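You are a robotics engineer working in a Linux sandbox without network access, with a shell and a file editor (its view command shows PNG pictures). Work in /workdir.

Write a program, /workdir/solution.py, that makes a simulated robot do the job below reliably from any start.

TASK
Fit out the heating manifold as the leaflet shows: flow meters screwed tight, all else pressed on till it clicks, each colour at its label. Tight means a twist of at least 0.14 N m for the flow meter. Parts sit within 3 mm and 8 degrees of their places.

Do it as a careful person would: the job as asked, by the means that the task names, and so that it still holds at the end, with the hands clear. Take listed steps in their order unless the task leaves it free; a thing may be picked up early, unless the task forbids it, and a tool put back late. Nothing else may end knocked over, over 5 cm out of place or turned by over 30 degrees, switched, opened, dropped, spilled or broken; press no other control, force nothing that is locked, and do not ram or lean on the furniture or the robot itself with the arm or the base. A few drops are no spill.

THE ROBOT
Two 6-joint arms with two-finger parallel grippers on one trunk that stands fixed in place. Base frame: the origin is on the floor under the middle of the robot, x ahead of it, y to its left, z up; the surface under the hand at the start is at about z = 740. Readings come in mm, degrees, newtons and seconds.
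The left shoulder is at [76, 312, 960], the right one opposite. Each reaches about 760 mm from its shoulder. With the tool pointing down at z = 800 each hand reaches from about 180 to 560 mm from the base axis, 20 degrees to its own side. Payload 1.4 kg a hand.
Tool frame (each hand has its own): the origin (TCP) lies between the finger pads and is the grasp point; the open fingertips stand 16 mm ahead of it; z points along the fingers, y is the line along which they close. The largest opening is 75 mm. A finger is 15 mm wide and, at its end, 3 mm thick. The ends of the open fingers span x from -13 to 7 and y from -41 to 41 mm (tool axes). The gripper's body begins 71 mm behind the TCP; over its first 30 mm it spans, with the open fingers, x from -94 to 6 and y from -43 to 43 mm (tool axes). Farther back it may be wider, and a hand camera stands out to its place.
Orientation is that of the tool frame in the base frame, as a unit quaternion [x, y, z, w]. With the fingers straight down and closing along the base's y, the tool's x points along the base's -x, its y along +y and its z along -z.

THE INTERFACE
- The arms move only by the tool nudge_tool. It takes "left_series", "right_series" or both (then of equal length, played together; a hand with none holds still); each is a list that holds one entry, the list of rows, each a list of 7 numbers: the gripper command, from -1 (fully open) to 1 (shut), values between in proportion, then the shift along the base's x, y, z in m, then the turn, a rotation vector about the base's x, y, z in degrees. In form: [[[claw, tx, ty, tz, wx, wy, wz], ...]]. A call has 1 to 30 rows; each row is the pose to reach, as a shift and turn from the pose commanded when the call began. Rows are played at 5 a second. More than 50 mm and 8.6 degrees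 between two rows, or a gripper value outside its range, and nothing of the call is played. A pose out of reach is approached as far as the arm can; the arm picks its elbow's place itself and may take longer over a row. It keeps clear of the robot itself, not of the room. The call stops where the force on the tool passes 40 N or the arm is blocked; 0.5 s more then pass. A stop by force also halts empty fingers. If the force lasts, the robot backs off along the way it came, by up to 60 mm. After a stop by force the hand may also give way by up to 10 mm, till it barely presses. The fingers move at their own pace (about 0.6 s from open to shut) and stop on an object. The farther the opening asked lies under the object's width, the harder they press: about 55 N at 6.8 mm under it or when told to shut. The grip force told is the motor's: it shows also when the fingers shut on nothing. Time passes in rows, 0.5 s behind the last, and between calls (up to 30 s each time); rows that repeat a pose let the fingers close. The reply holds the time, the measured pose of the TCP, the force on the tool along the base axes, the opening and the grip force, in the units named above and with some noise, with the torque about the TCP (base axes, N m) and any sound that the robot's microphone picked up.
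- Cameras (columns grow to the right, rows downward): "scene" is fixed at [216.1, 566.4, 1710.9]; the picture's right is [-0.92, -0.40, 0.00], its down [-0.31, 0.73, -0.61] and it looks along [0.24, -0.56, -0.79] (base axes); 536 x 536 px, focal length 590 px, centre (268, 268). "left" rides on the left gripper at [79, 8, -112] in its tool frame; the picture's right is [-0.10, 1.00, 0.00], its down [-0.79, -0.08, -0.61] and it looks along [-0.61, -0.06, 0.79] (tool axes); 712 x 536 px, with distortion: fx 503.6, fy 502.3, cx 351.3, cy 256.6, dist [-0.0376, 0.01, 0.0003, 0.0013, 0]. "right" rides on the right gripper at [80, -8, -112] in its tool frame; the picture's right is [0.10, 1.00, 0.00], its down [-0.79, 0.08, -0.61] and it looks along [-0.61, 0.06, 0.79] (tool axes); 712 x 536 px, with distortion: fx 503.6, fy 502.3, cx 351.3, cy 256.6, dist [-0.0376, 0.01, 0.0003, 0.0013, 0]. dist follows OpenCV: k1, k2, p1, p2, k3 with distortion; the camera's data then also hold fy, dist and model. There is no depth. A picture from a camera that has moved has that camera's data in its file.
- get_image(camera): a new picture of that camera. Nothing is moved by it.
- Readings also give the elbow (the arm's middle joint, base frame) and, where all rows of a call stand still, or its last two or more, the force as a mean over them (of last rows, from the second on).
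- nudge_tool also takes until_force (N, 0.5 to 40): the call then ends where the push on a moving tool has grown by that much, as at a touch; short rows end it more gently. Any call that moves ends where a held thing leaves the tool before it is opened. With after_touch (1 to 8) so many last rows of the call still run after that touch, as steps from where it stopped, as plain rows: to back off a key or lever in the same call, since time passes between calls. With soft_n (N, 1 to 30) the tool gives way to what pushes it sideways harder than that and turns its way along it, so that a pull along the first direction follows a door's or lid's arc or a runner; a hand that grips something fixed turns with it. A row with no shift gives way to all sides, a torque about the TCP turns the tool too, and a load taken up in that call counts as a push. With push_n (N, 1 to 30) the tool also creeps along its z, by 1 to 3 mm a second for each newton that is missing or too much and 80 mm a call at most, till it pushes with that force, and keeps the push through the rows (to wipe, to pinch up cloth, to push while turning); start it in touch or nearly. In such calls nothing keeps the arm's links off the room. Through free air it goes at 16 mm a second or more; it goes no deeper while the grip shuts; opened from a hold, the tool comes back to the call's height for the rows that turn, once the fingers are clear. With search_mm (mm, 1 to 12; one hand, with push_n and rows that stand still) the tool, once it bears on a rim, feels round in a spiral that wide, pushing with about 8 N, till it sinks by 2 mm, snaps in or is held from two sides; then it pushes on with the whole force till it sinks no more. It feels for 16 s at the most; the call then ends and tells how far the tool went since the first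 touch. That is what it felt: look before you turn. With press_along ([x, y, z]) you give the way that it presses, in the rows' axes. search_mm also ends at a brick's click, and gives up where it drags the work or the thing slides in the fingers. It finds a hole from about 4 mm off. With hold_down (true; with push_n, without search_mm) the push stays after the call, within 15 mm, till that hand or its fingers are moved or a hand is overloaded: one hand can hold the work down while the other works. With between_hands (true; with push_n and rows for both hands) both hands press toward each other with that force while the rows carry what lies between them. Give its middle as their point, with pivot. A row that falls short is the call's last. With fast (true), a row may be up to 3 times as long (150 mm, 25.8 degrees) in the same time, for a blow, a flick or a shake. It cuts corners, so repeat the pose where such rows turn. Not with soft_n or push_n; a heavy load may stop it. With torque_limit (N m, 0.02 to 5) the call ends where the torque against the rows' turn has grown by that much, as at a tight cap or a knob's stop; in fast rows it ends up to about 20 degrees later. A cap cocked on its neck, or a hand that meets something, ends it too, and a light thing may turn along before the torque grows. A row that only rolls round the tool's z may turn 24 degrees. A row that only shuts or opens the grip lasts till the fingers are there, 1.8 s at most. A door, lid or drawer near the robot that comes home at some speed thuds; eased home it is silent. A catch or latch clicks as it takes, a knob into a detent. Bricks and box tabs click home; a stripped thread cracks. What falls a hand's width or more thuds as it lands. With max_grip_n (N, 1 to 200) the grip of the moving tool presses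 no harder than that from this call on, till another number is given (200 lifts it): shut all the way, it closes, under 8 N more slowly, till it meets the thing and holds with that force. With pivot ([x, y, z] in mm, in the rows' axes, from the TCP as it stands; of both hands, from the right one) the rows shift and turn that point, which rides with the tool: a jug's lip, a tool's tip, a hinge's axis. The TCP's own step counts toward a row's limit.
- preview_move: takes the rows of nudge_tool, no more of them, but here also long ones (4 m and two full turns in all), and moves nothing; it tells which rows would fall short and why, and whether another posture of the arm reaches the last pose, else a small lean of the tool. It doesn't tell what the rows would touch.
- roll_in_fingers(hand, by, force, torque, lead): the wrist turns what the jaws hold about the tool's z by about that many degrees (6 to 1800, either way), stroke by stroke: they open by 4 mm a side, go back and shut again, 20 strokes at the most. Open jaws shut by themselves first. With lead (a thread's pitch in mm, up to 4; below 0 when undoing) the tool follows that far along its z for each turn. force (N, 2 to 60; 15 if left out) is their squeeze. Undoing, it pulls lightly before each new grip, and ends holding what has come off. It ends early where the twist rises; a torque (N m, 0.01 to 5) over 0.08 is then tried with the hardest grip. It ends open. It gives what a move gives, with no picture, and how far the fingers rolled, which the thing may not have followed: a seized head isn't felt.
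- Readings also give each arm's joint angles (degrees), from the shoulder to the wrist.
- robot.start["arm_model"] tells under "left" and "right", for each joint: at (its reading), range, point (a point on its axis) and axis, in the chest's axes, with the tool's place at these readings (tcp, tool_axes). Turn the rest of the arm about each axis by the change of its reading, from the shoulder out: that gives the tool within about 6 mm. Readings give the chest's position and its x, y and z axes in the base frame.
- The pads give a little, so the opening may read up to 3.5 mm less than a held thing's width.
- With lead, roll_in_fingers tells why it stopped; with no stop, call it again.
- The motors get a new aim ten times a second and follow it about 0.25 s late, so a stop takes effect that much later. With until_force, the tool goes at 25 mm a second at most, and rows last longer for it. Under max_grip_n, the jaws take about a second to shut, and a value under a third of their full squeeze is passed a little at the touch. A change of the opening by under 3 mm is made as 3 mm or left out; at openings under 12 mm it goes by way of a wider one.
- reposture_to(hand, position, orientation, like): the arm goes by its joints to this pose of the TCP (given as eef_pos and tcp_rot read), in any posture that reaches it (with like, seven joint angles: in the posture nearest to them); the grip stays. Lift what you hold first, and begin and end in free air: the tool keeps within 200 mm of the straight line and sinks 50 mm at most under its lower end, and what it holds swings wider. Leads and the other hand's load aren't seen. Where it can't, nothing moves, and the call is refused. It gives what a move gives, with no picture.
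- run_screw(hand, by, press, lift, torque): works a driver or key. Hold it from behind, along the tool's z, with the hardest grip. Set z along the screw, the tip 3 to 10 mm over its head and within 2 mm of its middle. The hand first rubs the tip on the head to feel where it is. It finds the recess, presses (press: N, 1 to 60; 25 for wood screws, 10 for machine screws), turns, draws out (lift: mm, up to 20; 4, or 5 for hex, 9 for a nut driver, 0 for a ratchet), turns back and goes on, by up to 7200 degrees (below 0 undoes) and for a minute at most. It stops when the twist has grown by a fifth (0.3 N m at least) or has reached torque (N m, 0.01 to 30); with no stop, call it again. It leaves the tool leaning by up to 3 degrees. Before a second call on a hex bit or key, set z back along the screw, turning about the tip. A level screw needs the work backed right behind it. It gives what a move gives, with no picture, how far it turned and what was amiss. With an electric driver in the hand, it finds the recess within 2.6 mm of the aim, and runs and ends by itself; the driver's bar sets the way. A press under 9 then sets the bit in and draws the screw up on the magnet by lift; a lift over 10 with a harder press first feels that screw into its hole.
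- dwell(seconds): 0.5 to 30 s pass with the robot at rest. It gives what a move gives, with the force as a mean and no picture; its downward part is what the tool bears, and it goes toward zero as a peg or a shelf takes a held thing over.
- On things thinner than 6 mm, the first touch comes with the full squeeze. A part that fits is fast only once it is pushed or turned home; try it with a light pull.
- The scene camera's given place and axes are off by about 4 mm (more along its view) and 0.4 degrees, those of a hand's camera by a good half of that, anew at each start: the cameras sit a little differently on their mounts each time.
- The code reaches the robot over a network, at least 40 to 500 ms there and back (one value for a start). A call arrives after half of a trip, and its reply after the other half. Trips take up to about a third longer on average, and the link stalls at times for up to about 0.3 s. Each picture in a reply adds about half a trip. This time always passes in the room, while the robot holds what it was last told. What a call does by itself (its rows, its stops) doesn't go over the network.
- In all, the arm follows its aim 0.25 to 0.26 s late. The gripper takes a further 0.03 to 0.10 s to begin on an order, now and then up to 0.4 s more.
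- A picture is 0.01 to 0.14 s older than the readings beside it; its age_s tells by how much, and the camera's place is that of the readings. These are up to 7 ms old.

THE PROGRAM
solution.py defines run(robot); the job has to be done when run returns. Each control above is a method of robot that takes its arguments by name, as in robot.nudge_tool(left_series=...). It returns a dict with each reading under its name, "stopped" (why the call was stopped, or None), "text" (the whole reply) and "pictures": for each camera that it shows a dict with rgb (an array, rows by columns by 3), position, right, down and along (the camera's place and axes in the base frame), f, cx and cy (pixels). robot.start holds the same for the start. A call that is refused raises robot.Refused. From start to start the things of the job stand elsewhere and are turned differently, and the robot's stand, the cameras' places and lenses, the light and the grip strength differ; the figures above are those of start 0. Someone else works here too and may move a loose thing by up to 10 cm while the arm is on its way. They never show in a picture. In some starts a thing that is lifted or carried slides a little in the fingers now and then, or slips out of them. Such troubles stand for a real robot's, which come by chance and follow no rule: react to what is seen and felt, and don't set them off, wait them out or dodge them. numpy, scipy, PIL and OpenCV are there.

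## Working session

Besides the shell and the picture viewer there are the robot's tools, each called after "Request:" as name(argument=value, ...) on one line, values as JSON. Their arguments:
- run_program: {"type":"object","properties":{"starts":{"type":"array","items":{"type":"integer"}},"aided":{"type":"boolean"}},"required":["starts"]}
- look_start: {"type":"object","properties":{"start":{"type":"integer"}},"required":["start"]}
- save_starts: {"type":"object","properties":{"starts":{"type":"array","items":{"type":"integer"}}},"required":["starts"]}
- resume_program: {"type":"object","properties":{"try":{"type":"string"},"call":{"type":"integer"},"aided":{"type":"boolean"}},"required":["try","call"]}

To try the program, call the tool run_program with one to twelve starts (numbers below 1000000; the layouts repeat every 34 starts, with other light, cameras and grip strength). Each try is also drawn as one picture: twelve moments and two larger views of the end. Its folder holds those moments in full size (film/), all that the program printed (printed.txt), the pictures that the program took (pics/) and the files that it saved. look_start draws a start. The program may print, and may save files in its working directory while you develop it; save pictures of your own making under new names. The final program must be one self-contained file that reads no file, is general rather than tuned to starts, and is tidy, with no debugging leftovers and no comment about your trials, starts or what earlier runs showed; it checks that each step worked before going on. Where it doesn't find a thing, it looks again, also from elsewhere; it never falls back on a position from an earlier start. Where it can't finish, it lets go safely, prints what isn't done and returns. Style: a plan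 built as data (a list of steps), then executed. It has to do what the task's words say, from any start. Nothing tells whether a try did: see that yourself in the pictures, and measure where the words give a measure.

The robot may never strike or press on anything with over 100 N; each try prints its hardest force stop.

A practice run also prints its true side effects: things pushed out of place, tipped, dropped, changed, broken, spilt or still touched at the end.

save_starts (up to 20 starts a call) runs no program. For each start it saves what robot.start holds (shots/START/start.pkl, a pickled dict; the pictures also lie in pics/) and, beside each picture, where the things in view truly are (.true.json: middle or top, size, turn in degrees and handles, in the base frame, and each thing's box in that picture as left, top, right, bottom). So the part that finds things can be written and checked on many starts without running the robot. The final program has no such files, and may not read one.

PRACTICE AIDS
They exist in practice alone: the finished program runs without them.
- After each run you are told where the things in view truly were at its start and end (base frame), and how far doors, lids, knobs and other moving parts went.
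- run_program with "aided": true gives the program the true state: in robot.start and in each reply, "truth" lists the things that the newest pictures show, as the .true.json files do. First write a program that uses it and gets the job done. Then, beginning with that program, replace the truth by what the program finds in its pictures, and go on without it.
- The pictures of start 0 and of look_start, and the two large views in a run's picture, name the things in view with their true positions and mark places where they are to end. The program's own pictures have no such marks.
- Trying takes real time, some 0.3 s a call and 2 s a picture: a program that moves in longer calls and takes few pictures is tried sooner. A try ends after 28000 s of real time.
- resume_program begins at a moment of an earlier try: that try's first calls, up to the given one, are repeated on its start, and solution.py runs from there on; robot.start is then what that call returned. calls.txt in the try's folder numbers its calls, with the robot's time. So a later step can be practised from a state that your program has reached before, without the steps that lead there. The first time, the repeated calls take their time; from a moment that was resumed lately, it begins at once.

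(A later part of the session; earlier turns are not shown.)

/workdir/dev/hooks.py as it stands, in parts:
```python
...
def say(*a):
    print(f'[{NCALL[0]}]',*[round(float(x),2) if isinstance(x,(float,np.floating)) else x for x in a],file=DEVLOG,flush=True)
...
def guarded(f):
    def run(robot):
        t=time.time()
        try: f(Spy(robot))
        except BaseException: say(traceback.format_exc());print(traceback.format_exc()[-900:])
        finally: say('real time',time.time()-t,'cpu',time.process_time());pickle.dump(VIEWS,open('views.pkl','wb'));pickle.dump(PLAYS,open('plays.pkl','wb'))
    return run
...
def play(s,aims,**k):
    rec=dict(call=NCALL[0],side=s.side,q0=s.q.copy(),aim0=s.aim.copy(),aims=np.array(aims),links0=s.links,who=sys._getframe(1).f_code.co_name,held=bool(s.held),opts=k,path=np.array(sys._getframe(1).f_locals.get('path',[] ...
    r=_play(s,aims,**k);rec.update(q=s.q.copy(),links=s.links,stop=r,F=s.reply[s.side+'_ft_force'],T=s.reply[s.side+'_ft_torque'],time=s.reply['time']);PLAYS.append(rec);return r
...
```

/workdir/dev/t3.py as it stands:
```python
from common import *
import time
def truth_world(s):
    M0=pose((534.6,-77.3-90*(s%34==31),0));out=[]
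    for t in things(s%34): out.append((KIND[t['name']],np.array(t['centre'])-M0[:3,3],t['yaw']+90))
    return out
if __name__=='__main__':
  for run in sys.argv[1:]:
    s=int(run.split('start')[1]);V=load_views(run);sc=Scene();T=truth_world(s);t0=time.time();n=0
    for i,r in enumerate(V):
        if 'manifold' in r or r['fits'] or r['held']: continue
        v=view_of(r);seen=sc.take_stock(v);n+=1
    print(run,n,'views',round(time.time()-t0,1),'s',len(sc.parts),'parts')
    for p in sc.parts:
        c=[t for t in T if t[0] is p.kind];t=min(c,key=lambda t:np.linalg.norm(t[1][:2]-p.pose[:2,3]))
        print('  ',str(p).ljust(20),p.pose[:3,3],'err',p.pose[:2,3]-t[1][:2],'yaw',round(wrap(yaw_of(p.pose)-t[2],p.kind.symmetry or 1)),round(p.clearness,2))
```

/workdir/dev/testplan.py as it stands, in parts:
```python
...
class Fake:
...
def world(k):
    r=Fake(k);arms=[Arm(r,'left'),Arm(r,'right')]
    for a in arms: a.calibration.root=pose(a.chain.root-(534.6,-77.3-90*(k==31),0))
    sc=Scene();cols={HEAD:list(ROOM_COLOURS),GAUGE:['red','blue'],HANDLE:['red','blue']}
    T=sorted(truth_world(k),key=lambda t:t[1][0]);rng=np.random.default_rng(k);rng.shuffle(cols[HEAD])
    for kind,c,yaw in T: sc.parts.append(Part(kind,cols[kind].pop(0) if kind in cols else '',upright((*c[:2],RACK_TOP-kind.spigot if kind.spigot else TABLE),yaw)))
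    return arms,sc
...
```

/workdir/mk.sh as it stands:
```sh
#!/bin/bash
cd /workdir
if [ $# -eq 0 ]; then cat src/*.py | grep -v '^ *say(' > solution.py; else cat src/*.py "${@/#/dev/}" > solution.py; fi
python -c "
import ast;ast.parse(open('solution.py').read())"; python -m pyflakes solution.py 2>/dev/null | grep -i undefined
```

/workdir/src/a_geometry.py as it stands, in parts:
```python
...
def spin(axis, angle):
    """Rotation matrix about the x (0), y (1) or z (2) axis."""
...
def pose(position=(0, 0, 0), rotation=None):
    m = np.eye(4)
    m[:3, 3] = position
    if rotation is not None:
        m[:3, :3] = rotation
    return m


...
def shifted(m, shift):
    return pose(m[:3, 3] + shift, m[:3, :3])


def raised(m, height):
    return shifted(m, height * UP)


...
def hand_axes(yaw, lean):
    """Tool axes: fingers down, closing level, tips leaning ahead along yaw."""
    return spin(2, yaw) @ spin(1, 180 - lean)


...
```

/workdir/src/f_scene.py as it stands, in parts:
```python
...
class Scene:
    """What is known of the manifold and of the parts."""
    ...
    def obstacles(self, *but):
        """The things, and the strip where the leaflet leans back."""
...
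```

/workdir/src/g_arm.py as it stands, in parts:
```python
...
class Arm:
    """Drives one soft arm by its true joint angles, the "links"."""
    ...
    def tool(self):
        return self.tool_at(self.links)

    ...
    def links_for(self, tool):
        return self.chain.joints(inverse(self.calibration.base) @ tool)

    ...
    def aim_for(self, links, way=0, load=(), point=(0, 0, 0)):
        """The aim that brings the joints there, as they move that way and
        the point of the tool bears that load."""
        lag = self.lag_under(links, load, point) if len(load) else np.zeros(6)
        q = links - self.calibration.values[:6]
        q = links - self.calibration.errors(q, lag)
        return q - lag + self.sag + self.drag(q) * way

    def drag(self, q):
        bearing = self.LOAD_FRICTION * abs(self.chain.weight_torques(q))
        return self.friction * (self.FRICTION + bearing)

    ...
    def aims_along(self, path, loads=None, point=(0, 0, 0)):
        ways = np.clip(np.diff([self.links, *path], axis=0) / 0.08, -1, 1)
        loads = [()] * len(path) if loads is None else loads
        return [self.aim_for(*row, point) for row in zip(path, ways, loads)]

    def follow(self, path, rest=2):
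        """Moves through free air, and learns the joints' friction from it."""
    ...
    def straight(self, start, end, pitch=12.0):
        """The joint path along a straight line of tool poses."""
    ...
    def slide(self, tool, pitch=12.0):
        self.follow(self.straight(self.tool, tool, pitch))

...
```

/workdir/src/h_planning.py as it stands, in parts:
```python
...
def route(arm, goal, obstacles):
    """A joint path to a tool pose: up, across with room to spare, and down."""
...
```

```bash
cd /workdir && cat > dev/exp8.py <<'E'

def main(robot):
    np.set_printoptions(precision=2)
    arm=Arm(robot,'left');c=arm.chain
    for pos,yaw,lean in (((-50,82,900),-35,14),((50,82,930),-28,42),((-185,70,860),-45,12)):
        t=pose(pos,hand_axes(yaw,lean));arm.follow(route(arm,raised(t,30),Scene().obstacles()));arm.slide(t,5)
        L=arm.links;say('q',arm.q);ax=spin(2,yaw)
        base=arm.aim_for(arm.links_for(t));arm.play([base]*3);ref=arm.tool
        def out(tag): say(tag,ax.T@(arm.tool[:3,3]-ref[:3,3]),'motor',ax.T@(c.tool(arm.q)[:3,3]-m0),'dq',arm.q-q0)
        q0=arm.q.copy();m0=c.tool(q0)[:3,3]
        way=np.array([0,0,0,1,1,0]);d=arm.drag(arm.q)
        for shift in (0,0,0,0,.2,.2,-.2,-.2,0):
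            end=base+way*(d+shift);back=base-way*(d+1.2)
            arm.play([(arm.aim+back)/2,back,back]+list(np.linspace(back,end,6)[1:])+[end]);out(f'wrist {shift}')
        arm.play([base]*3);out('centre');arm.play([base]*8);out('wait')
        goal=arm.links_for(t)
        for shift in (0,0,0,0,1,1,-1,-1,0):
            g=shifted(t,ax@(shift,shift,0));s=shifted(t,ax@(-5,-5,12));up=arm.straight(t,s,6);down=arm.straight(s,g,3)
            aims=arm.aims_along(up+up[-1:]+down);arm.play(aims+aims[-1:]*1);out(f'line {shift}')
        for shift in (0,0,0,1,1,-1,-1,0):
            g=shifted(t,ax@(shift,shift,0));s=shifted(t,ax@(0,0,14));up=arm.straight(t,s,6);down=arm.straight(s,g,3)
            aims=arm.aims_along(up+up[-1:]+down);arm.play(aims+aims[-1:]*1);out(f'vert {shift}')
run=guarded(main)
E
./mk.sh hooks.py exp8.py
```

```text
(no output)
```

Request:
run_program(starts=[0])

```text
start 0: the program ran to its end; ended at 0 s after 0 calls; force stops 0; side effects: none; picture: runs/016_start0/film.png
truly, at the start (base frame, mm): flow meter middle [422.0, 259.0, 777.0], turned -80.0 degrees; flow meter middle [483.0, 270.0, 777.0], turned -80.0 degrees; flow meter middle [544.0, 280.0, 777.0], turned -80.0 degrees; flow meter middle [606.0, 291.0, 777.0], turned -80.0 degrees; lock collar middle [400.0, -180.0, 750.0], turned -90.0 degrees; lock collar middle [424.0, -331.0, 750.0], turned -72.0 degrees; lock collar middle [683.0, -230.0, 750.0], turned -86.0 degrees; lock collar middle [538.0, -306.0, 750.0], turned -100.0 degrees; valve head middle [583.0, -385.0, 766.0], turned -91.0 degrees; valve head middle [334.0, -349.0, 766.0], turned -51.0 degrees; valve head middle [752.0, -348.0, 766.0], turned -75.0 degrees; valve head middle [515.0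, -382.0, 766.0], turned -92.0 degrees; pipe thermometer middle [412.0, 319.0, 759.0], turned -80.0 degrees; pipe thermometer middle [473.0, 329.0, 759.0], turned -80.0 degrees; wing handle middle [464.0, -430.0, 752.0], turned -82.0 degrees; wing handle middle [513.0, -481.0, 752.0], turned -79.0 degrees
truly, at the end (base frame, mm): flow meter middle [422.0, 259.0, 777.0], turned -80.0 degrees; flow meter middle [483.0, 270.0, 777.0], turned -80.0 degrees; flow meter middle [544.0, 280.0, 777.0], turned -80.0 degrees; flow meter middle [606.0, 291.0, 777.0], turned -80.0 degrees; lock collar middle [400.0, -180.0, 750.0], turned -90.0 degrees; lock collar middle [424.0, -331.0, 750.0], turned -72.0 degrees; lock collar middle [683.0, -230.0, 750.0], turned -86.0 degrees; lock collar middle [538.0, -306.0, 750.0], turned -100.0 degrees; valve head middle [583.0, -385.0, 766.0], turned -91.0 degrees; valve head middle [334.0, -349.0, 766.0], turned -51.0 degrees; valve head middle [752.0, -348.0, 766.0], turned -75.0 degrees; valve head middle [515.0, -382.0, 766.0], turned -92.0 degrees; pipe thermometer middle [412.0, 319.0, 759.0], turned -80.0 degrees; pipe thermometer middle [473.0, 329.0, 759.0], turned -80.0 degrees; wing handle middle [464.0, -430.0, 752.0], turned -82.0 degrees; wing handle middle [513.0, -481.0, 752.0], turned -79.0 degrees
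Traceback (most recent call last):
  File "solution.py", line 1750, in run
    try: f(Spy(robot))
         ~^^^^^^^^^^^^
  File "solution.py", line 1789, in main
    t=pose(pos,hand_axes(yaw,lean));arm.follow(route(arm,raised(t,30),Scene().obstacles()));arm.slide(t,5)
                                               ~~~~~^^^^^^^^^^^^^^^^^^^^^^^^^^^^^^^^^^^^^^
  File "solution.py", line 1237, in route
    raise Trouble(f"the {arm.side} arm finds no free way")
<run_path>.Trouble: the left arm finds no free way
```

```bash
cd /workdir && cut -c1-150 runs/016_start0/dev.txt | sed 's/^\[[0-9]*\] //; s/motor.*dq//'
```

```text
Traceback (most recent call last):
  File "solution.py", line 1750, in run
    try: f(Spy(robot))
         ~^^^^^^^^^^^^
  File "solution.py", line 1789, in main
    t=pose(pos,hand_axes(yaw,lean));arm.follow(route(arm,raised(t,30),Scene().obstacles()));arm.slide(t,5)
                                               ~~~~~^^^^^^^^^^^^^^^^^^^^^^^^^^^^^^^^^^^^^^
  File "solution.py", line 1237, in route
    raise Trouble(f"the {arm.side} arm finds no free way")
<run_path>.Trouble: the left arm finds no free way

real time 0.02 cpu 0.53
```

```bash
cd /workdir && sed -i 's/((-50,82,900),-35,14),((50,82,930),-28,42)/((-50,82,858),-35,16),((50,82,900),-28,42)/; s/raised(t,30)/raised(t,15)/' dev/exp8.py && ./mk.sh hooks.py exp8.py && cd dev && python - <<'E'
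from testplan import *
arms,sc=world(0);arm=Arm(Fake(0),'left')
for pos,yaw,lean in (((-50,82,858),-35,16),((50,82,900),-28,42),((-185,70,860),-45,12)):
    t=pose(pos,hand_axes(yaw,lean));print(arm.links_for(t),len(route(arm,raised(t,15),Scene().obstacles())));arm.q=arm.aim=arm.links_for(t)
E
```

```text
(no output)
```

```bash
cd /workdir/dev && cat > t9.py <<'E'
from testplan import *
arms,sc=world(0);arm=Arm(Fake(0),'left')
for pos,yaw,lean in (((-50,82,858),-35,16),((50,82,900),-28,42),((-185,70,860),-45,12)):
    t=pose(pos,hand_axes(yaw,lean));print(arm.links_for(t),len(route(arm,raised(t,15),Scene().obstacles())));arm.q=arm.aim=arm.links_for(t)
E
python t9.py
```

```text
[35.36 56.01 49.23 58.77 90.10  0.35] 20
[30.09 49.32 59.91 28.79 91.40  1.55] 8
[47.36 35.23 84.99 47.79 90.49  2.31] 9
```

Request:
run_program(starts=[0])

```text
start 0: the program ran to its end; ended at 239 s after 93 calls; force stops 0; side effects: none; picture: runs/017_start0/film.png
truly, at the start (base frame, mm): flow meter middle [422.0, 259.0, 777.0], turned -80.0 degrees; flow meter middle [483.0, 270.0, 777.0], turned -80.0 degrees; flow meter middle [544.0, 280.0, 777.0], turned -80.0 degrees; flow meter middle [606.0, 291.0, 777.0], turned -80.0 degrees; lock collar middle [400.0, -180.0, 750.0], turned -90.0 degrees; lock collar middle [424.0, -331.0, 750.0], turned -72.0 degrees; lock collar middle [683.0, -230.0, 750.0], turned -86.0 degrees; lock collar middle [538.0, -306.0, 750.0], turned -100.0 degrees; valve head middle [583.0, -385.0, 766.0], turned -91.0 degrees; valve head middle [334.0, -349.0, 766.0], turned -51.0 degrees; valve head middle [752.0, -348.0, 766.0], turned -75.0 degrees; valve head middle [515.0, -382.0, 766.0], turned -92.0 degrees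; pipe thermometer middle [412.0, 319.0, 759.0], turned -80.0 degrees; pipe thermometer middle [473.0, 329.0, 759.0], turned -80.0 degrees; wing handle middle [464.0, -430.0, 752.0], turned -82.0 degrees; wing handle middle [513.0, -481.0, 752.0], turned -79.0 degrees
truly, at the end (base frame, mm): flow meter middle [422.0, 259.0, 777.0], turned -80.0 degrees; flow meter middle [483.0, 270.0, 777.0], turned -80.0 degrees; flow meter middle [544.0, 280.0, 777.0], turned -80.0 degrees; flow meter middle [606.0, 291.0, 777.0], turned -80.0 degrees; lock collar middle [400.0, -180.0, 750.0], turned -90.0 degrees; lock collar middle [424.0, -331.0, 750.0], turned -72.0 degrees; lock collar middle [683.0, -230.0, 750.0], turned -86.0 degrees; lock collar middle [538.0, -306.0, 750.0], turned -100.0 degrees; valve head middle [583.0, -385.0, 766.0], turned -91.0 degrees; valve head middle [334.0, -349.0, 766.0], turned -51.0 degrees; valve head middle [752.0, -348.0, 766.0], turned -75.0 degrees; valve head middle [515.0, -382.0, 766.0], turned -92.0 degrees; pipe thermometer middle [412.0, 319.0, 759.0], turned -80.0 degrees; pipe thermometer middle [473.0, 329.0, 759.0], turned -80.0 degrees; wing handle middle [464.0, -430.0, 752.0], turned -82.0 degrees; wing handle middle [513.0, -481.0, 752.0], turned -79.0 degrees
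```

```bash
cd /workdir && cut -c1-150 runs/017_start0/dev.txt | sed 's/^\[[0-9]*\] //; s/motor.*dq//'
```

```text
q [35.29 56.02 50.12 58.11 90.00  0.40]
wrist 0 [1.98 0.83 0.49]  [-0.09  0.04 -0.15 -0.28 -0.10  0.10]
wrist 0 [1.25 0.78 0.45]  [-0.03  0.02 -0.12 -0.14  0.21  0.10]
wrist 0 [-0.08  0.19  0.26]  [ 0.02  0.03 -0.12  0.16  0.29  0.10]
wrist 0 [1.58 0.21 1.28]  [ 0.02  0.03 -0.31 -0.03  0.29  0.10]
wrist 0.2 [1.76 1.01 1.30]  [-0.04  0.04 -0.32 -0.05  0.21 -0.00]
wrist 0.2 [-0.97  1.19  0.07]  [-0.05  0.04 -0.11  0.36  0.22 -0.00]
wrist -0.2 [ 1.05 -0.14  0.44]  [-0.05  0.02 -0.10 -0.12 -0.22  0.10]
wrist -0.2 [ 1.34 -0.64  0.56]  [ 0.02  0.02 -0.13 -0.16 -0.01  0.10]
wrist 0 [-1.70  0.50  1.47]  [-0.02 -0.02 -0.31  0.74  0.11 -0.00]
centre [-1.82  0.22  1.70]  [ 0.01  0.01 -0.44  0.85  0.10  0.00]
wait [-1.82  0.22  1.70]  [ 0.01  0.01 -0.44  0.85  0.10  0.00]
line 0 [ 0.22  0.61 -0.30]  [-0.11  0.36 -0.49  0.27  0.00 -0.20]
line 0 [-1.04  0.62  0.29]  [-0.12 -0.06  0.18  0.05  0.00 -0.10]
line 0 [-1.13  0.16  0.01]  [-0.07 -0.04  0.19  0.05 -0.01 -0.20]
line 0 [-1.14  0.01  0.24]  [-0.08 -0.00  0.07  0.16 -0.01  0.10]
line 1 [ 0.44  0.30 -0.07]  [-0.11  0.29 -0.39  0.15  0.00 -0.00]
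line 1 [3.50 0.47 0.50]  [-0.08  0.77 -1.39  0.26  0.09 -0.20]
line -1 [-3.52  0.30 -1.97]  [-0.04  0.08  0.34  0.40  0.11 -0.00]
line -1 [-1.80  0.45 -2.48]  [-0.05  0.45 -0.23  0.44  0.08 -0.10]
line 0 [-1.11  0.73  0.15]  [-0.09  0.01  0.07  0.15  0.10 -0.20]
vert 0 [-2.72  1.20 -0.64]  [-0.04  0.03  0.11  0.50  0.11 -0.10]
vert 0 [-0.66  0.85 -0.83]  [-0.02  0.06  0.13  0.00  0.11 -0.10]
vert 0 [-2.93  1.00 -3.30]  [-0.03  0.03  0.69 -0.04  0.11 -0.10]
vert 1 [0.10 0.84 0.31]  [-0.10  0.13 -0.11  0.07  0.10 -0.10]
vert 1 [-0.20  1.05 -0.09]  [-0.13  0.16 -0.07  0.10  0.01 -0.10]
vert -1 [-2.51  0.41 -6.26]  [ 0.09  0.02  1.21 -0.70  0.10 -0.10]
vert -1 [-1.19  1.13 -0.90]  [ 0.06 -0.15  0.37 -0.07  0.11 -0.10]
vert 0 [-3.34  0.98 -3.03]  [-0.03 -0.15  0.98 -0.16  0.11 -0.10]
q [30.04 49.11 59.52 28.82 91.39  1.60]
wrist 0 [2.54 0.12 1.65]  [-0.05 -0.00 -0.01 -0.61 -0.19 -0.00]
wrist 0 [1.85 0.10 1.24]  [-0.04 -0.00 -0.02 -0.42 -0.09 -0.00]
wrist 0 [ 3.26 -0.02  2.06]  [-0.06  0.00 -0.01 -0.81 -0.28 -0.00]
wrist 0 [ 1.27 -0.11  0.82]  [-0.03 -0.01  0.00 -0.29 -0.09 -0.00]
wrist 0.2 [0.66 0.91 0.34]  [-0.08  0.01 -0.00 -0.11 -0.11  0.00]
wrist 0.2 [-0.03  1.12 -0.17]  [-0.08  0.02 -0.01  0.08 -0.10  0.00]
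wrist -0.2 [ 1.44 -0.92  0.72]  [ 0.00  0.03 -0.02 -0.34 -0.20  0.00]
wrist -0.2 [1.78 0.30 1.31]  [-0.07 -0.02 -0.02 -0.41 -0.31  0.00]
wrist 0 [ 3.24 -0.41  2.06]  [ 0.02  0.00 -0.01 -0.81  0.10  0.00]
centre [2.71 0.10 1.75]  [-0.01 -0.00 -0.01 -0.71  0.00 -0.00]
wait [2.78 0.18 1.76]  [-0.01  0.00 -0.02 -0.72  0.00 -0.00]
line 0 [ 1.41  0.51 -0.66]  [-0.13  0.22  0.01 -0.50 -0.09 -0.00]
line 0 [-0.87 -0.59 -3.60]  [-0.04  0.39 -0.02  0.08 -0.09  0.10]
line 0 [ 2.62 -0.33 -1.27]  [-0.07  0.79 -1.00  0.11 -0.11  0.00]
line 0 [ 0.98 -0.64 -2.10]  [-0.06  0.48 -0.32 -0.11 -0.21 -0.10]
line 1 [ 0.11 -0.01 -3.75]  [-0.11  0.65 -0.43  0.19 -0.20 -0.20]
line 1 [ 0.20  0.63 -2.94]  [-0.13  0.35  0.08 -0.30 -0.09 -0.30]
line -1 [-2.60 -0.15 -5.19]  [-0.05  0.16  0.67 -0.11 -0.09 -0.00]
line -1 [-1.34 -0.25 -4.18]  [-0.05  0.13  0.68 -0.43 -0.09  0.10]
line 0 [ 0.49 -0.04 -2.17]  [-0.08  0.40 -0.19 -0.09 -0.10 -0.10]
vert 0 [-0.19  0.23 -2.26]  [-0.01  0.06  0.59 -0.59  0.00 -0.10]
vert 0 [-0.01  0.49 -1.25]  [-0.02  0.19  0.08 -0.12  0.01 -0.10]
vert 0 [ 0.38  0.61 -1.76]  [-0.04  0.18  0.27 -0.42 -0.09 -0.10]
vert 1 [ 0.69  0.24 -1.86]  [-0.08  0.31  0.07 -0.33 -0.01 -0.10]
vert 1 [ 0.92  0.14 -2.35]  [-0.07  0.63 -0.52  0.17 -0.01 -0.10]
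vert -1 [ -2.67   0.23 -10.23]  [ 0.09  0.27  1.48 -1.01  0.00 -0.10]
vert -1 [-1.29  0.43 -6.69]  [ 0.08  0.18  1.04 -0.85  0.01 -0.10]
vert 0 [-0.56  0.52 -3.52]  [-0.02  0.17  0.58 -0.51  0.01 -0.10]
q [47.29 35.41 84.70 47.69 90.30  2.30]
wrist 0 [ 0.22 -0.49  0.20]  [ 0.07 -0.03  0.01 -0.02  0.21 -0.00]
wrist 0 [ 0.53 -0.68  0.32]  [ 0.06 -0.03 -0.02 -0.06  0.12 -0.00]
wrist 0 [1.10 0.04 0.47]  [-0.03 -0.07  0.02 -0.20  0.01 -0.00]
wrist 0 [ 0.14 -0.96  0.33]  [ 0.10 -0.03 -0.02  0.04  0.20  0.00]
wrist 0.2 [-1.17  0.06  0.41]  [ 0.04 -0.05 -0.02  0.35  0.28  0.00]
wrist 0.2 [-0.66 -0.02  0.51]  [ 0.03 -0.03 -0.07  0.29  0.19  0.00]
wrist -0.2 [ 2.06 -1.07  0.89]  [ 0.01 -0.06 -0.09 -0.31 -0.20  0.00]
wrist -0.2 [ 1.34 -1.39  0.82]  [-0.01 -0.04 -0.11 -0.14 -0.40 -0.00]
wrist 0 [-0.20 -0.36  0.61]  [ 0.04 -0.04 -0.08  0.19  0.12 -0.01]
centre [-0.38  0.62  0.60]  [-0.02 -0.04 -0.07  0.20  0.11 -0.00]
wait [-0.37  0.62  0.69]  [-0.02 -0.05 -0.07  0.20  0.11 -0.00]
line 0 [-0.27 -3.77  2.03]  [ 0.29 -0.16 -0.09  0.18  0.10 -0.10]
line 0 [ 0.02 -2.94  2.18]  [ 0.18 -0.19 -0.07  0.12  0.11 -0.00]
line 0 [-1.07 -2.13  1.44]  [ 0.07 -0.12 -0.03  0.28  0.01 -0.20]
line 0 [-0.36 -2.78  1.66]  [ 0.17 -0.12 -0.07  0.18  0.11 -0.10]
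line 1 [ 0.22 -2.36  2.18]  [ 0.09  0.12 -0.60  0.59  0.11  0.10]
line 1 [ 2.92 -1.83  4.18]  [-0.01 -0.21 -0.48 -0.03  0.00 -0.10]
line -1 [-1.86 -3.65  2.50]  [ 0.26 -0.68  0.70 -0.21  0.12  0.30]
line -1 [-2.62 -3.35  0.48]  [ 0.25 -0.39  0.68 -0.12  0.12  0.10]
line 0 [-4.13 -1.95 -1.51]  [ 0.10 -0.08  0.59  0.18  0.10 -0.20]
vert 0 [-0.17 -1.67  2.33]  [ 0.15 -0.16 -0.11  0.27  0.12 -0.10]
vert 0 [-0.05 -1.54  1.89]  [ 0.14 -0.06 -0.18  0.29  0.12 -0.11]
vert 0 [-0.07 -2.36  2.29]  [ 0.20  0.03 -0.42  0.56  0.10 -0.10]
vert 1 [ 0.02 -2.11  1.93]  [ 0.09 -0.05 -0.19  0.28  0.10 -0.10]
vert 1 [ 0.10 -1.86  2.52]  [ 0.07  0.04 -0.48  0.59  0.11 -0.10]
vert -1 [-1.37 -0.79  2.15]  [ 0.19 -0.68  0.81 -0.41  0.11 -0.00]
vert -1 [-1.65 -1.43  2.17]  [ 0.25 -0.67  0.79 -0.33  0.12 -0.01]
vert 0 [-0.11 -1.30  2.29]  [ 0.12 -0.29  0.12  0.01  0.09 -0.10]
real time 119.49 cpu 1.66
```

```bash
cd /workdir && ls && wc -l src/*.py dev/*.py && cat mk.sh && cat src/a_geometry.py src/b_chain.py
```

```text
anchor.py
ba.py
build.sh
dev
dev.txt
errfit.py
errfit2.py
exp1.py
fitman.py
kin.py
layouts.py
mk.sh
montage.py
ortho.py
pics
runs
sfm.py
shots
solution.py
src
start0
tmp
   164 src/a_geometry.py
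    77 src/b_chain.py
   273 src/c_vision.py
   190 src/d_things.py
    75 src/e_calibration.py
   201 src/f_scene.py
   221 src/g_arm.py
   176 src/h_planning.py
   111 src/i_worker.py
   187 src/j_fitter.py
    36 src/k_plan.py
     6 dev/blk.py
    66 dev/common.py
    40 dev/exp2.py
    21 dev/exp3.py
    23 dev/exp4.py
    31 dev/exp5.py
    30 dev/exp6.py
    45 dev/exp7.py
    23 dev/exp8.py
    58 dev/fitparts.py
    72 dev/hooks.py
     7 dev/plays.py
    13 dev/show.py
    82 dev/skills0.py
    10 dev/t1.py
     5 dev/t2.py
    16 dev/t3.py
    12 dev/t4.py
    13 dev/t5.py
    24 dev/t6.py
    11 dev/t7.py
     7 dev/t8.py
     4 dev/t9.py
    21 dev/testcal.py
    14 dev/testlock.py
    27 dev/testplan.py
    20 dev/testspot.py
    14 dev/zoom.py
  2426 total
#!/bin/bash
cd /workdir
if [ $# -eq 0 ]; then cat src/*.py | grep -v '^ *say(' > solution.py; else cat src/*.py "${@/#/dev/}" > solution.py; fi
python -c "
import ast;ast.parse(open('solution.py').read())"; python -m pyflakes solution.py 2>/dev/null | grep -i undefined
"""Fits out the heating manifold as its leaflet shows.

Lengths are in mm, angles in degrees, forces in N and torques in N m.  A pose
is a 4 x 4 matrix.  The "world" is the base frame as the hand cameras find it.
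"""
import itertools
from contextlib import suppress
from dataclasses import dataclass
from functools import lru_cache

import cv2
import numpy as np
from scipy.optimize import least_squares, linear_sum_assignment
from scipy.spatial import ConvexHull
from scipy.spatial.transform import Rotation

TABLE = 740.0
UP = np.array([0.0, 0.0, 1.0])


class Trouble(Exception):
    """Something did not go as planned."""


# ---------------------------------------------------------------- geometry

def spin(axis, angle):
    """Rotation matrix about the x (0), y (1) or z (2) axis."""
    c, s = np.cos(np.radians(angle)), np.sin(np.radians(angle))
    i, j = (axis + 1) % 3, (axis + 2) % 3
    m = np.eye(3)
    m[i, i], m[i, j], m[j, i], m[j, j] = c, -s, s, c
    return m


def pose(position=(0, 0, 0), rotation=None):
    m = np.eye(4)
    m[:3, 3] = position
    if rotation is not None:
        m[:3, :3] = rotation
    return m


def inverse(m):
    return pose(-m[:3, :3].T @ m[:3, 3], m[:3, :3].T)


def apply(m, points):
    return np.asarray(points, float) @ m[:3, :3].T + m[:3, 3]


def shifted(m, shift):
    return pose(m[:3, 3] + shift, m[:3, :3])


def raised(m, height):
    return shifted(m, height * UP)


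def turn_matrix(turn):
    return cv2.Rodrigues(np.radians(np.asarray(turn, float)))[0]


def turn_vector(rotation):
    return Rotation.from_matrix(rotation).as_rotvec(degrees=True)


def moved(m, step):
    """The pose shifted by step[:3] and turned about its origin by step[3:]."""
    return pose(m[:3, 3] + step[:3], turn_matrix(step[3:6]) @ m[:3, :3])


def step_between(a, b):
    """The step for which moved(a, step) is b."""
    return np.r_[b[:3, 3] - a[:3, 3], turn_vector(b[:3, :3] @ a[:3, :3].T)]


def upright(position, yaw=0.0):
    return pose(position, spin(2, yaw))


def yaw_of(m):
    return np.degrees(np.arctan2(m[1, 0], m[0, 0]))


def tilt_of(m):
    return np.degrees(np.arccos(np.clip(m[2, 2], -1, 1)))


def wrap(angle, period=360.0):
    return (angle + period / 2) % period - period / 2


def unit(v):
    return v / (np.linalg.norm(v, axis=-1, keepdims=True) + 1e-12)


def gap_xy(a, b):
    """Distance between two poses as seen from above."""
    return np.linalg.norm(a[:2, 3] - b[:2, 3])


def hand_axes(yaw, lean):
    """Tool axes: fingers down, closing level, tips leaning ahead along yaw."""
    return spin(2, yaw) @ spin(1, 180 - lean)


def ring(radius, z, count):
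    a = np.arange(count) * 2 * np.pi / count
    return np.c_[radius * np.cos(a), radius * np.sin(a), np.full(count, z)]


def grid(xs, ys, zs):
    return np.stack(np.meshgrid(xs, ys, zs), -1).reshape(-1, 3).astype(float)


FACES = 18


def solid(corners):
    """A convex solid, as FACES half-spaces: rows (n, d) with n.x + d <= 0."""
    planes = ConvexHull(np.asarray(corners, float)).equations
    planes = planes[np.unique(planes.round(4), axis=0, return_index=True)[1]]
    return np.resize(planes, (FACES, 4))


def block(xs, ys, zs):
    return solid(list(itertools.product(xs, ys, zs)))


def frustum(r0, z0, r1, z1):
    return solid(np.r_[ring(r0, z0, FACES - 2), ring(r1, z1, FACES - 2)])


def placed(solids, m):
    return np.asarray(solids) @ inverse(m)


def heights_over(solids, points):
    """Signed distance of each point from each face: solids x faces x points."""
    return solids[..., :3] @ points.T + solids[..., 3:]


def clearance(solids, points):
    """About the least distance between the points and the solids."""
    middle = points.mean(0, keepdims=True)
    reach = np.linalg.norm(points - middle, axis=1).max()
    near = solids[heights_over(solids, middle).max(1)[:, 0] < reach + 30]
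    return heights_over(near, points).max(1).min(initial=30.0)


def hidden(solids, points, eye, swell=-0.3):
    """Which points lie behind one of the solids, as seen from the eye."""
    if not len(points):
        return np.zeros(0, bool)
    there = heights_over(solids, eye[None]) - swell
    box = np.array(list(itertools.product(*zip(points.min(0), points.max(0)))))
    between = ~((there > 0) & (heights_over(solids, box) > swell)).all(2).any(1)
    here, there = heights_over(solids[between], points) - swell, there[between]
    crossing = here / (here - there + 1e-9)
    enter = np.where(here > 0, np.where(there > 0, 2.0, crossing), 0.0).max(1)
    leave = np.where((there > 0) & (here <= 0), crossing, 1.0).min(1)
    return (enter < leave).any(0)



# -------------------------------------------------------------- kinematics

class Chain:
    """One arm as it is drawn.  Joint vectors hold its six real joints."""

    LOW = np.array([-148.0, -88, 14, -88, 2, -118])
    HIGH = np.array([173.0, 118, 175, 88, 178, 118])
    LINKS = np.array([(20, 0, 0), (0, 0, 264), (-60, 0, 245), (0, 0, 74),
                      (0, 0, 0), (44, 0, 166.3)])
    AXES = (2, 1, 1, 1, 0, 2)
    ZERO = np.array([0, 0, 0, 0, 90, 0])
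    STIFFNESS = np.radians([80, 80, 80, 10, 10, 10])    # N m per degree

    def __init__(self, side):
        hand = 1 if side == "left" else -1
        self.root = np.array([60.0, 300 * hand, 960])
        self.sense = np.array([-hand, 1, 1, 1, -hand, -hand])

    def forward(self, q):
        """The tool's pose, and the place and the axis of each joint."""
        point, axes = self.root, np.eye(3)
        places, hinges = np.zeros((6, 3)), np.zeros((6, 3))
        for j, angle in enumerate((q - self.ZERO) * self.sense):
            places[j], hinges[j] = point, axes[:, self.AXES[j]] * self.sense[j]
            axes = axes @ spin(self.AXES[j], angle)
            point = point + axes @ self.LINKS[j]
        return pose(point, axes), places, hinges

    def tool(self, q):
        return self.forward(q)[0]

    def jacobian(self, q, point=(0, 0, 0)):
        """The step of a point of the tool for one degree of each joint."""
        tool, places, hinges = self.forward(q)
        levers = apply(tool, point) - places
        return np.vstack([np.radians(np.cross(hinges, levers)).T, hinges.T])

    def joints(self, tool):
        """The joint angles for a tool pose, or None if it is out of reach."""
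        x, y, z = tool[:3, 3] - tool[:3, :3] @ self.LINKS[5] - self.root
        bearing = np.degrees(np.arctan2(y, x))
        m = spin(2, -bearing) @ tool[:3, :3]
        pitch = np.arctan2(m[0, 2], m[2, 2]) % (2 * np.pi)
        upper, wrist = self.LINKS[1, 2], self.LINKS[3, 2]
        fore = np.linalg.norm(self.LINKS[2])
        out = np.hypot(x, y) - self.LINKS[0, 0] - wrist * np.sin(pitch)
        up = z - wrist * np.cos(pitch)
        cosine = (out**2 + up**2 - upper**2 - fore**2) / (2 * upper * fore)
        if abs(cosine) > 1:
            return None
        bend = np.arccos(cosine)
        shoulder = np.arctan2(out, up) - np.arctan2(
            fore * np.sin(bend), upper + fore * cosine)
        elbow = bend + np.arctan2(-self.LINKS[2, 0], self.LINKS[2, 2])
        q = self.ZERO + self.sense * np.degrees([
            np.radians(bearing), shoulder, elbow, pitch - shoulder - elbow,
            -np.arcsin(np.clip(m[1, 2], -1, 1)), np.arctan2(m[1, 0], m[1, 1])])
        return q if (q >= self.LOW).all() and (q <= self.HIGH).all() else None

    def weight_torques(self, q):
        """What the arm's own weight asks of each joint, roughly."""
        tool, places, hinges = self.forward(q)
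        masses = [(1.4, (places[1] + places[2]) / 2, 1),
                  (1.0, (places[2] + places[3]) / 2, 2), (0.45, places[3], 2),
                  (0.4, places[4], 3),
                  (0.8, places[4] + tool[:3, :3] @ (10, 0, 60), 5)]
        moments = sum(kg * (centre - places) * (np.arange(6) <= last)[:, None]
                      for kg, centre, last in masses)
        torques = (hinges * np.cross(moments, -0.00981 * UP)).sum(1)
        return torques * (1, 1, 1, 1, 2, 1)

    def slack(self, q):
        """How far the joints are from their limits and a stretched elbow."""
        return min((q - self.LOW - (0, 0, 10, 0, 0, 0)).min(),
                   (self.HIGH - q).min())
```

```bash
cd /workdir && cat src/g_arm.py
```

```text
# ------------------------------------------------------------------ an arm

class Arm:
    """Drives one soft arm by its true joint angles, the "links"."""

    # The aim has to lead each joint by this many degrees to make it move,
    # and by more for each N m of weight that the joint bears.
    FRICTION = np.array([0.27, 0.35, 0.4, 0.65, 0.58, 0.52])
    LOAD_FRICTION = np.array([0, 0.1, 0.1, 0.3, 0.1, 0])
    TRIMMERS = [1, 3, 4]    # the shoulder and two of the wrist do the fine work
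    PARKED = np.array([-36.0, 5, 94, 78, 90, -20])

    def __init__(self, robot, side):
        self.robot, self.side = robot, side
        self.chain = Chain(side)
        self.calibration = Calibration(self.chain)
        self.friction, self.sag = np.ones(6), np.array([0, 0, -0.25, 0, 0, 0])
        self.opening = WIDEST
        self.held = self.in_hand = None     # a part, and its pose in the tool
        self.grip = None
        self.sounds = ""
        self.read(robot.start)
        self.aim = self.q

    def read(self, reply):
        """Takes over a reply's readings; the TCP's sharpens the joints'."""
        q = np.delete(np.array(reply[f"{self.side}_joint angles"], float), 2)
        slopes = self.chain.jacobian(q)[:3]
        miss = reply[f"{self.side}_eef_pos"] - self.chain.tool(q)[:3, 3]
        self.q = q + slopes.T @ np.linalg.solve(slopes @ slopes.T + 8 * np.eye(3), miss)
        self.gap = float(reply[f"{self.side}_finger_gap"])
        self.reply = reply

    @property
    def links(self):
        return self.q + self.calibration.errors(self.q, self.q - self.aim)

    @property
    def tool(self):
        return self.tool_at(self.links)

    def tool_at(self, links):
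        return self.calibration.base @ self.chain.tool(links)

    def links_for(self, tool):
        return self.chain.joints(inverse(self.calibration.base) @ tool)

    def bearing(self, point):
        """The yaw of the line from the shoulder to a point."""
        x, y, _ = point - apply(self.calibration.base, self.chain.root)
        return np.degrees(np.arctan2(y, x))

    def slopes(self, links, point=(0, 0, 0)):
        turn = np.kron(np.eye(2), self.calibration.base[:3, :3])
        return turn @ self.chain.jacobian(links, point)

    def lag_under(self, links, load, point):
        """How far the joints yield to a force and a torque on the tool."""
        load = np.r_[load, np.zeros(6 - len(load))]
        torques = self.slopes(links, point).T @ (load * np.repeat([0.18 / np.pi, 1], 3))
        return torques / Chain.STIFFNESS

    def aim_for(self, links, way=0, load=(), point=(0, 0, 0)):
        """The aim that brings the joints there, as they move that way and
        the point of the tool bears that load."""
        lag = self.lag_under(links, load, point) if len(load) else np.zeros(6)
        q = links - self.calibration.values[:6]
        q = links - self.calibration.errors(q, lag)
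        return q - lag + self.sag + self.drag(q) * way

    def drag(self, q):
        bearing = self.LOAD_FRICTION * abs(self.chain.weight_torques(q))
        return self.friction * (self.FRICTION + bearing)

    def load(self, way, point):
        """The force and the torque on that point of the tool, when the joints
        have last slid that way."""
        lag = self.q + self.sag + self.drag(self.q) * way - self.aim
        load = np.linalg.solve(self.slopes(self.links, point).T, lag * Chain.STIFFNESS)
        return load / np.repeat([0.18 / np.pi, 1], 3)

    def play(self, aims, **options):
        """Plays joint aims as rows; tells why the robot stopped, if it did."""
        rows, last = [], self.aim
        for aim in np.clip(aims, Chain.LOW + 1, Chain.HIGH - 1):
            step = step_between(self.chain.tool(last), self.chain.tool(aim))
            count = int(max(np.linalg.norm(step[:3]) / 36, np.linalg.norm(step[3:]) / 7,
                            abs(aim - last).max() / 7)) + 1
            rows += list(np.linspace(last, aim, count + 1)[1:])
            last = aim
        self.sounds = ""
        claw = 1 - 2 * self.opening / WIDEST
        for first in range(0, len(rows), 30):
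            start, batch = self.chain.tool(self.aim), rows[first:first + 30]
            steps = [step_between(start, self.chain.tool(aim)) for aim in batch]
            series = [[[claw, *(s[:3] / 1000), *s[3:]] for s in steps]]
            self.read(self.robot.nudge_tool(**{f"{self.side}_series": series}, **options))
            self.sounds += self.reply["text"].lower()
            self.aim, stopped = batch[-1], self.reply["stopped"]
            if stopped or "out of reach" in self.sounds:
                self.take_new_aim()
                return stopped or "out of reach"
        return None

    def take_new_aim(self):
        """After a stop, makes the pose that the arm has the commanded one."""
        if "is now the measured one" not in self.sounds:
            with suppress(self.robot.Refused):
                self.read(self.robot.reposture_to(
                    hand=self.side, position=self.reply[f"{self.side}_eef_pos"],
                    orientation=self.reply[f"{self.side}_tcp_rot"]))
        self.aim = self.q

    def aims_along(self, path, loads=None, point=(0, 0, 0)):
        ways = np.clip(np.diff([self.links, *path], axis=0) / 0.08, -1, 1)
        loads = [()] * len(path) if loads is None else loads
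        return [self.aim_for(*row, point) for row in zip(path, ways, loads)]

    def follow(self, path, rest=2):
        """Moves through free air, and learns the joints' friction from it."""
        trail = np.array([self.links, *path])
        aims = self.aims_along(path)
        stopped = self.play(aims + aims[-1:] * rest)
        if stopped:
            raise Trouble(f"the {self.side} arm was stopped: {stopped}")
        way = np.sign(trail[-1] - trail[-2])
        sliding = (abs(trail[-1] - trail[-2]) > 0.1) & (way * (trail[-1] - trail[-4:][0]) > 0.8)
        miss = np.clip(trail[-1] - self.links, -1, 1) * sliding
        self.sag += 0.2 * miss
        self.friction = np.clip(self.friction + 0.15 * miss * way, 0.7, 1.3)

    def straight(self, start, end, pitch=12.0):
        """The joint path along a straight line of tool poses."""
        step = step_between(start, end)
        count = int(max(np.linalg.norm(step[:3]), 3 * np.linalg.norm(step[3:])) / pitch) + 1
        path = [self.links_for(moved(start, step * k / count)) for k in range(1, count + 1)]
        if any(links is None for links in path):
            raise Trouble(f"the {self.side} arm cannot reach that far")
        return path

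    def slide(self, tool, pitch=12.0):
        self.follow(self.straight(self.tool, tool, pitch))

    def trim(self, point, target):
        """The move of the trimming joints that brings the tool's point to the
        target, and how far each of them carries it."""
        slopes = self.slopes(self.links, point)[:3]
        move = np.zeros(6)
        move[self.TRIMMERS] = np.linalg.solve(slopes[:, self.TRIMMERS],
                                              target - apply(self.tool, point))
        return move, abs(move) * np.linalg.norm(slopes, axis=0)

    def settle(self, point, target, within, height=1.5):
        """Trims till the point is at the target, or till it would come there
        by a move of the shoulder alone that is shorter than the height."""
        extra, last_way = np.zeros(6), np.zeros(6)
        for _ in range(7):
            move, far = self.trim(point, target)
            way = np.sign(move) * (far > (0, height, 0, within, within, 0))
            if not way.any():
                return
            goal = self.links + move * abs(way)
            extra = np.where(way == last_way, extra, -0.15 * self.drag(self.q) * way)
            if self.play([self.aim_for(goal, way) + extra] * 2):
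                raise Trouble(f"the {self.side} arm was stopped")
            extra, last_way = extra + 0.9 * (goal - self.links) * abs(way), way

    def lower(self, point, target, force):
        """Lowers the point towards the target by the shoulder, then bears down."""
        move = self.trim(point, target)[0] * (0, 1, 0, 0, 0, 0)
        path = np.linspace(self.links, self.links + move, 6)[1:]
        way = np.sign(move)
        return self.play([self.aim_for(links, way) for links in path]
                         + [self.aim_for(path[-1], way, share * force * UP, point)
                            for share in (0.3, 0.6, 1, 1)])

    def push(self, tool, point, force):
        """Presses the point down with that force, and eases off again."""
        links = self.straight(tool, tool)[0]
        shares = (0.25, 0.4, 0.55, 0.7, 0.85, 1, 1, 1, 0.7, 0.4, 0.1, 0)
        return self.play([self.aim_for(links, 0, share * force * UP, point)
                          for share in shares])

    def relax(self):
        self.play([self.aim_for(self.links)] * 2)

    def set_fingers(self, opening, **options):
        self.opening = min(opening, WIDEST)
        self.play([self.aim] * 2, **options)

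    def grips(self, width):
        return -4.5 < self.gap - width < 2.5

    @property
    def part_pose(self):
        return self.tool @ self.in_hand

    def tool_for(self, where, yaw):
        """The tool's pose, at about that yaw, that stands the held part there."""
        level = inverse(self.in_hand)
        turn = yaw - np.degrees(np.arctan2(-level[0, 1], level[1, 1]))
        if self.held.kind.symmetry:
            turn += wrap(yaw_of(where) - turn, self.held.kind.symmetry)
        return upright(where[:3, 3], turn) @ level

    def cloud(self, opening=None):
        points = hand_cloud(round(max(self.opening, self.gap) if opening is None else opening))
        if self.held:
            points = np.vstack([points, apply(self.in_hand, self.held.kind.cloud)])
        return points

    def look(self):
        picture = self.robot.get_image(camera=self.side)["pictures"][self.side]
        told = pose(picture["position"],
                    np.c_[picture["right"], picture["down"], picture["along"]])
        self.sight = (self.q, self.calibration.terms(self.q, self.q - self.aim),
                      inverse(self.chain.tool(self.q)) @ told)
        return View(picture, self.calibration.camera(*self.sight)[0],
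                    placed(finger_solids(self.gap), self.tool))
```

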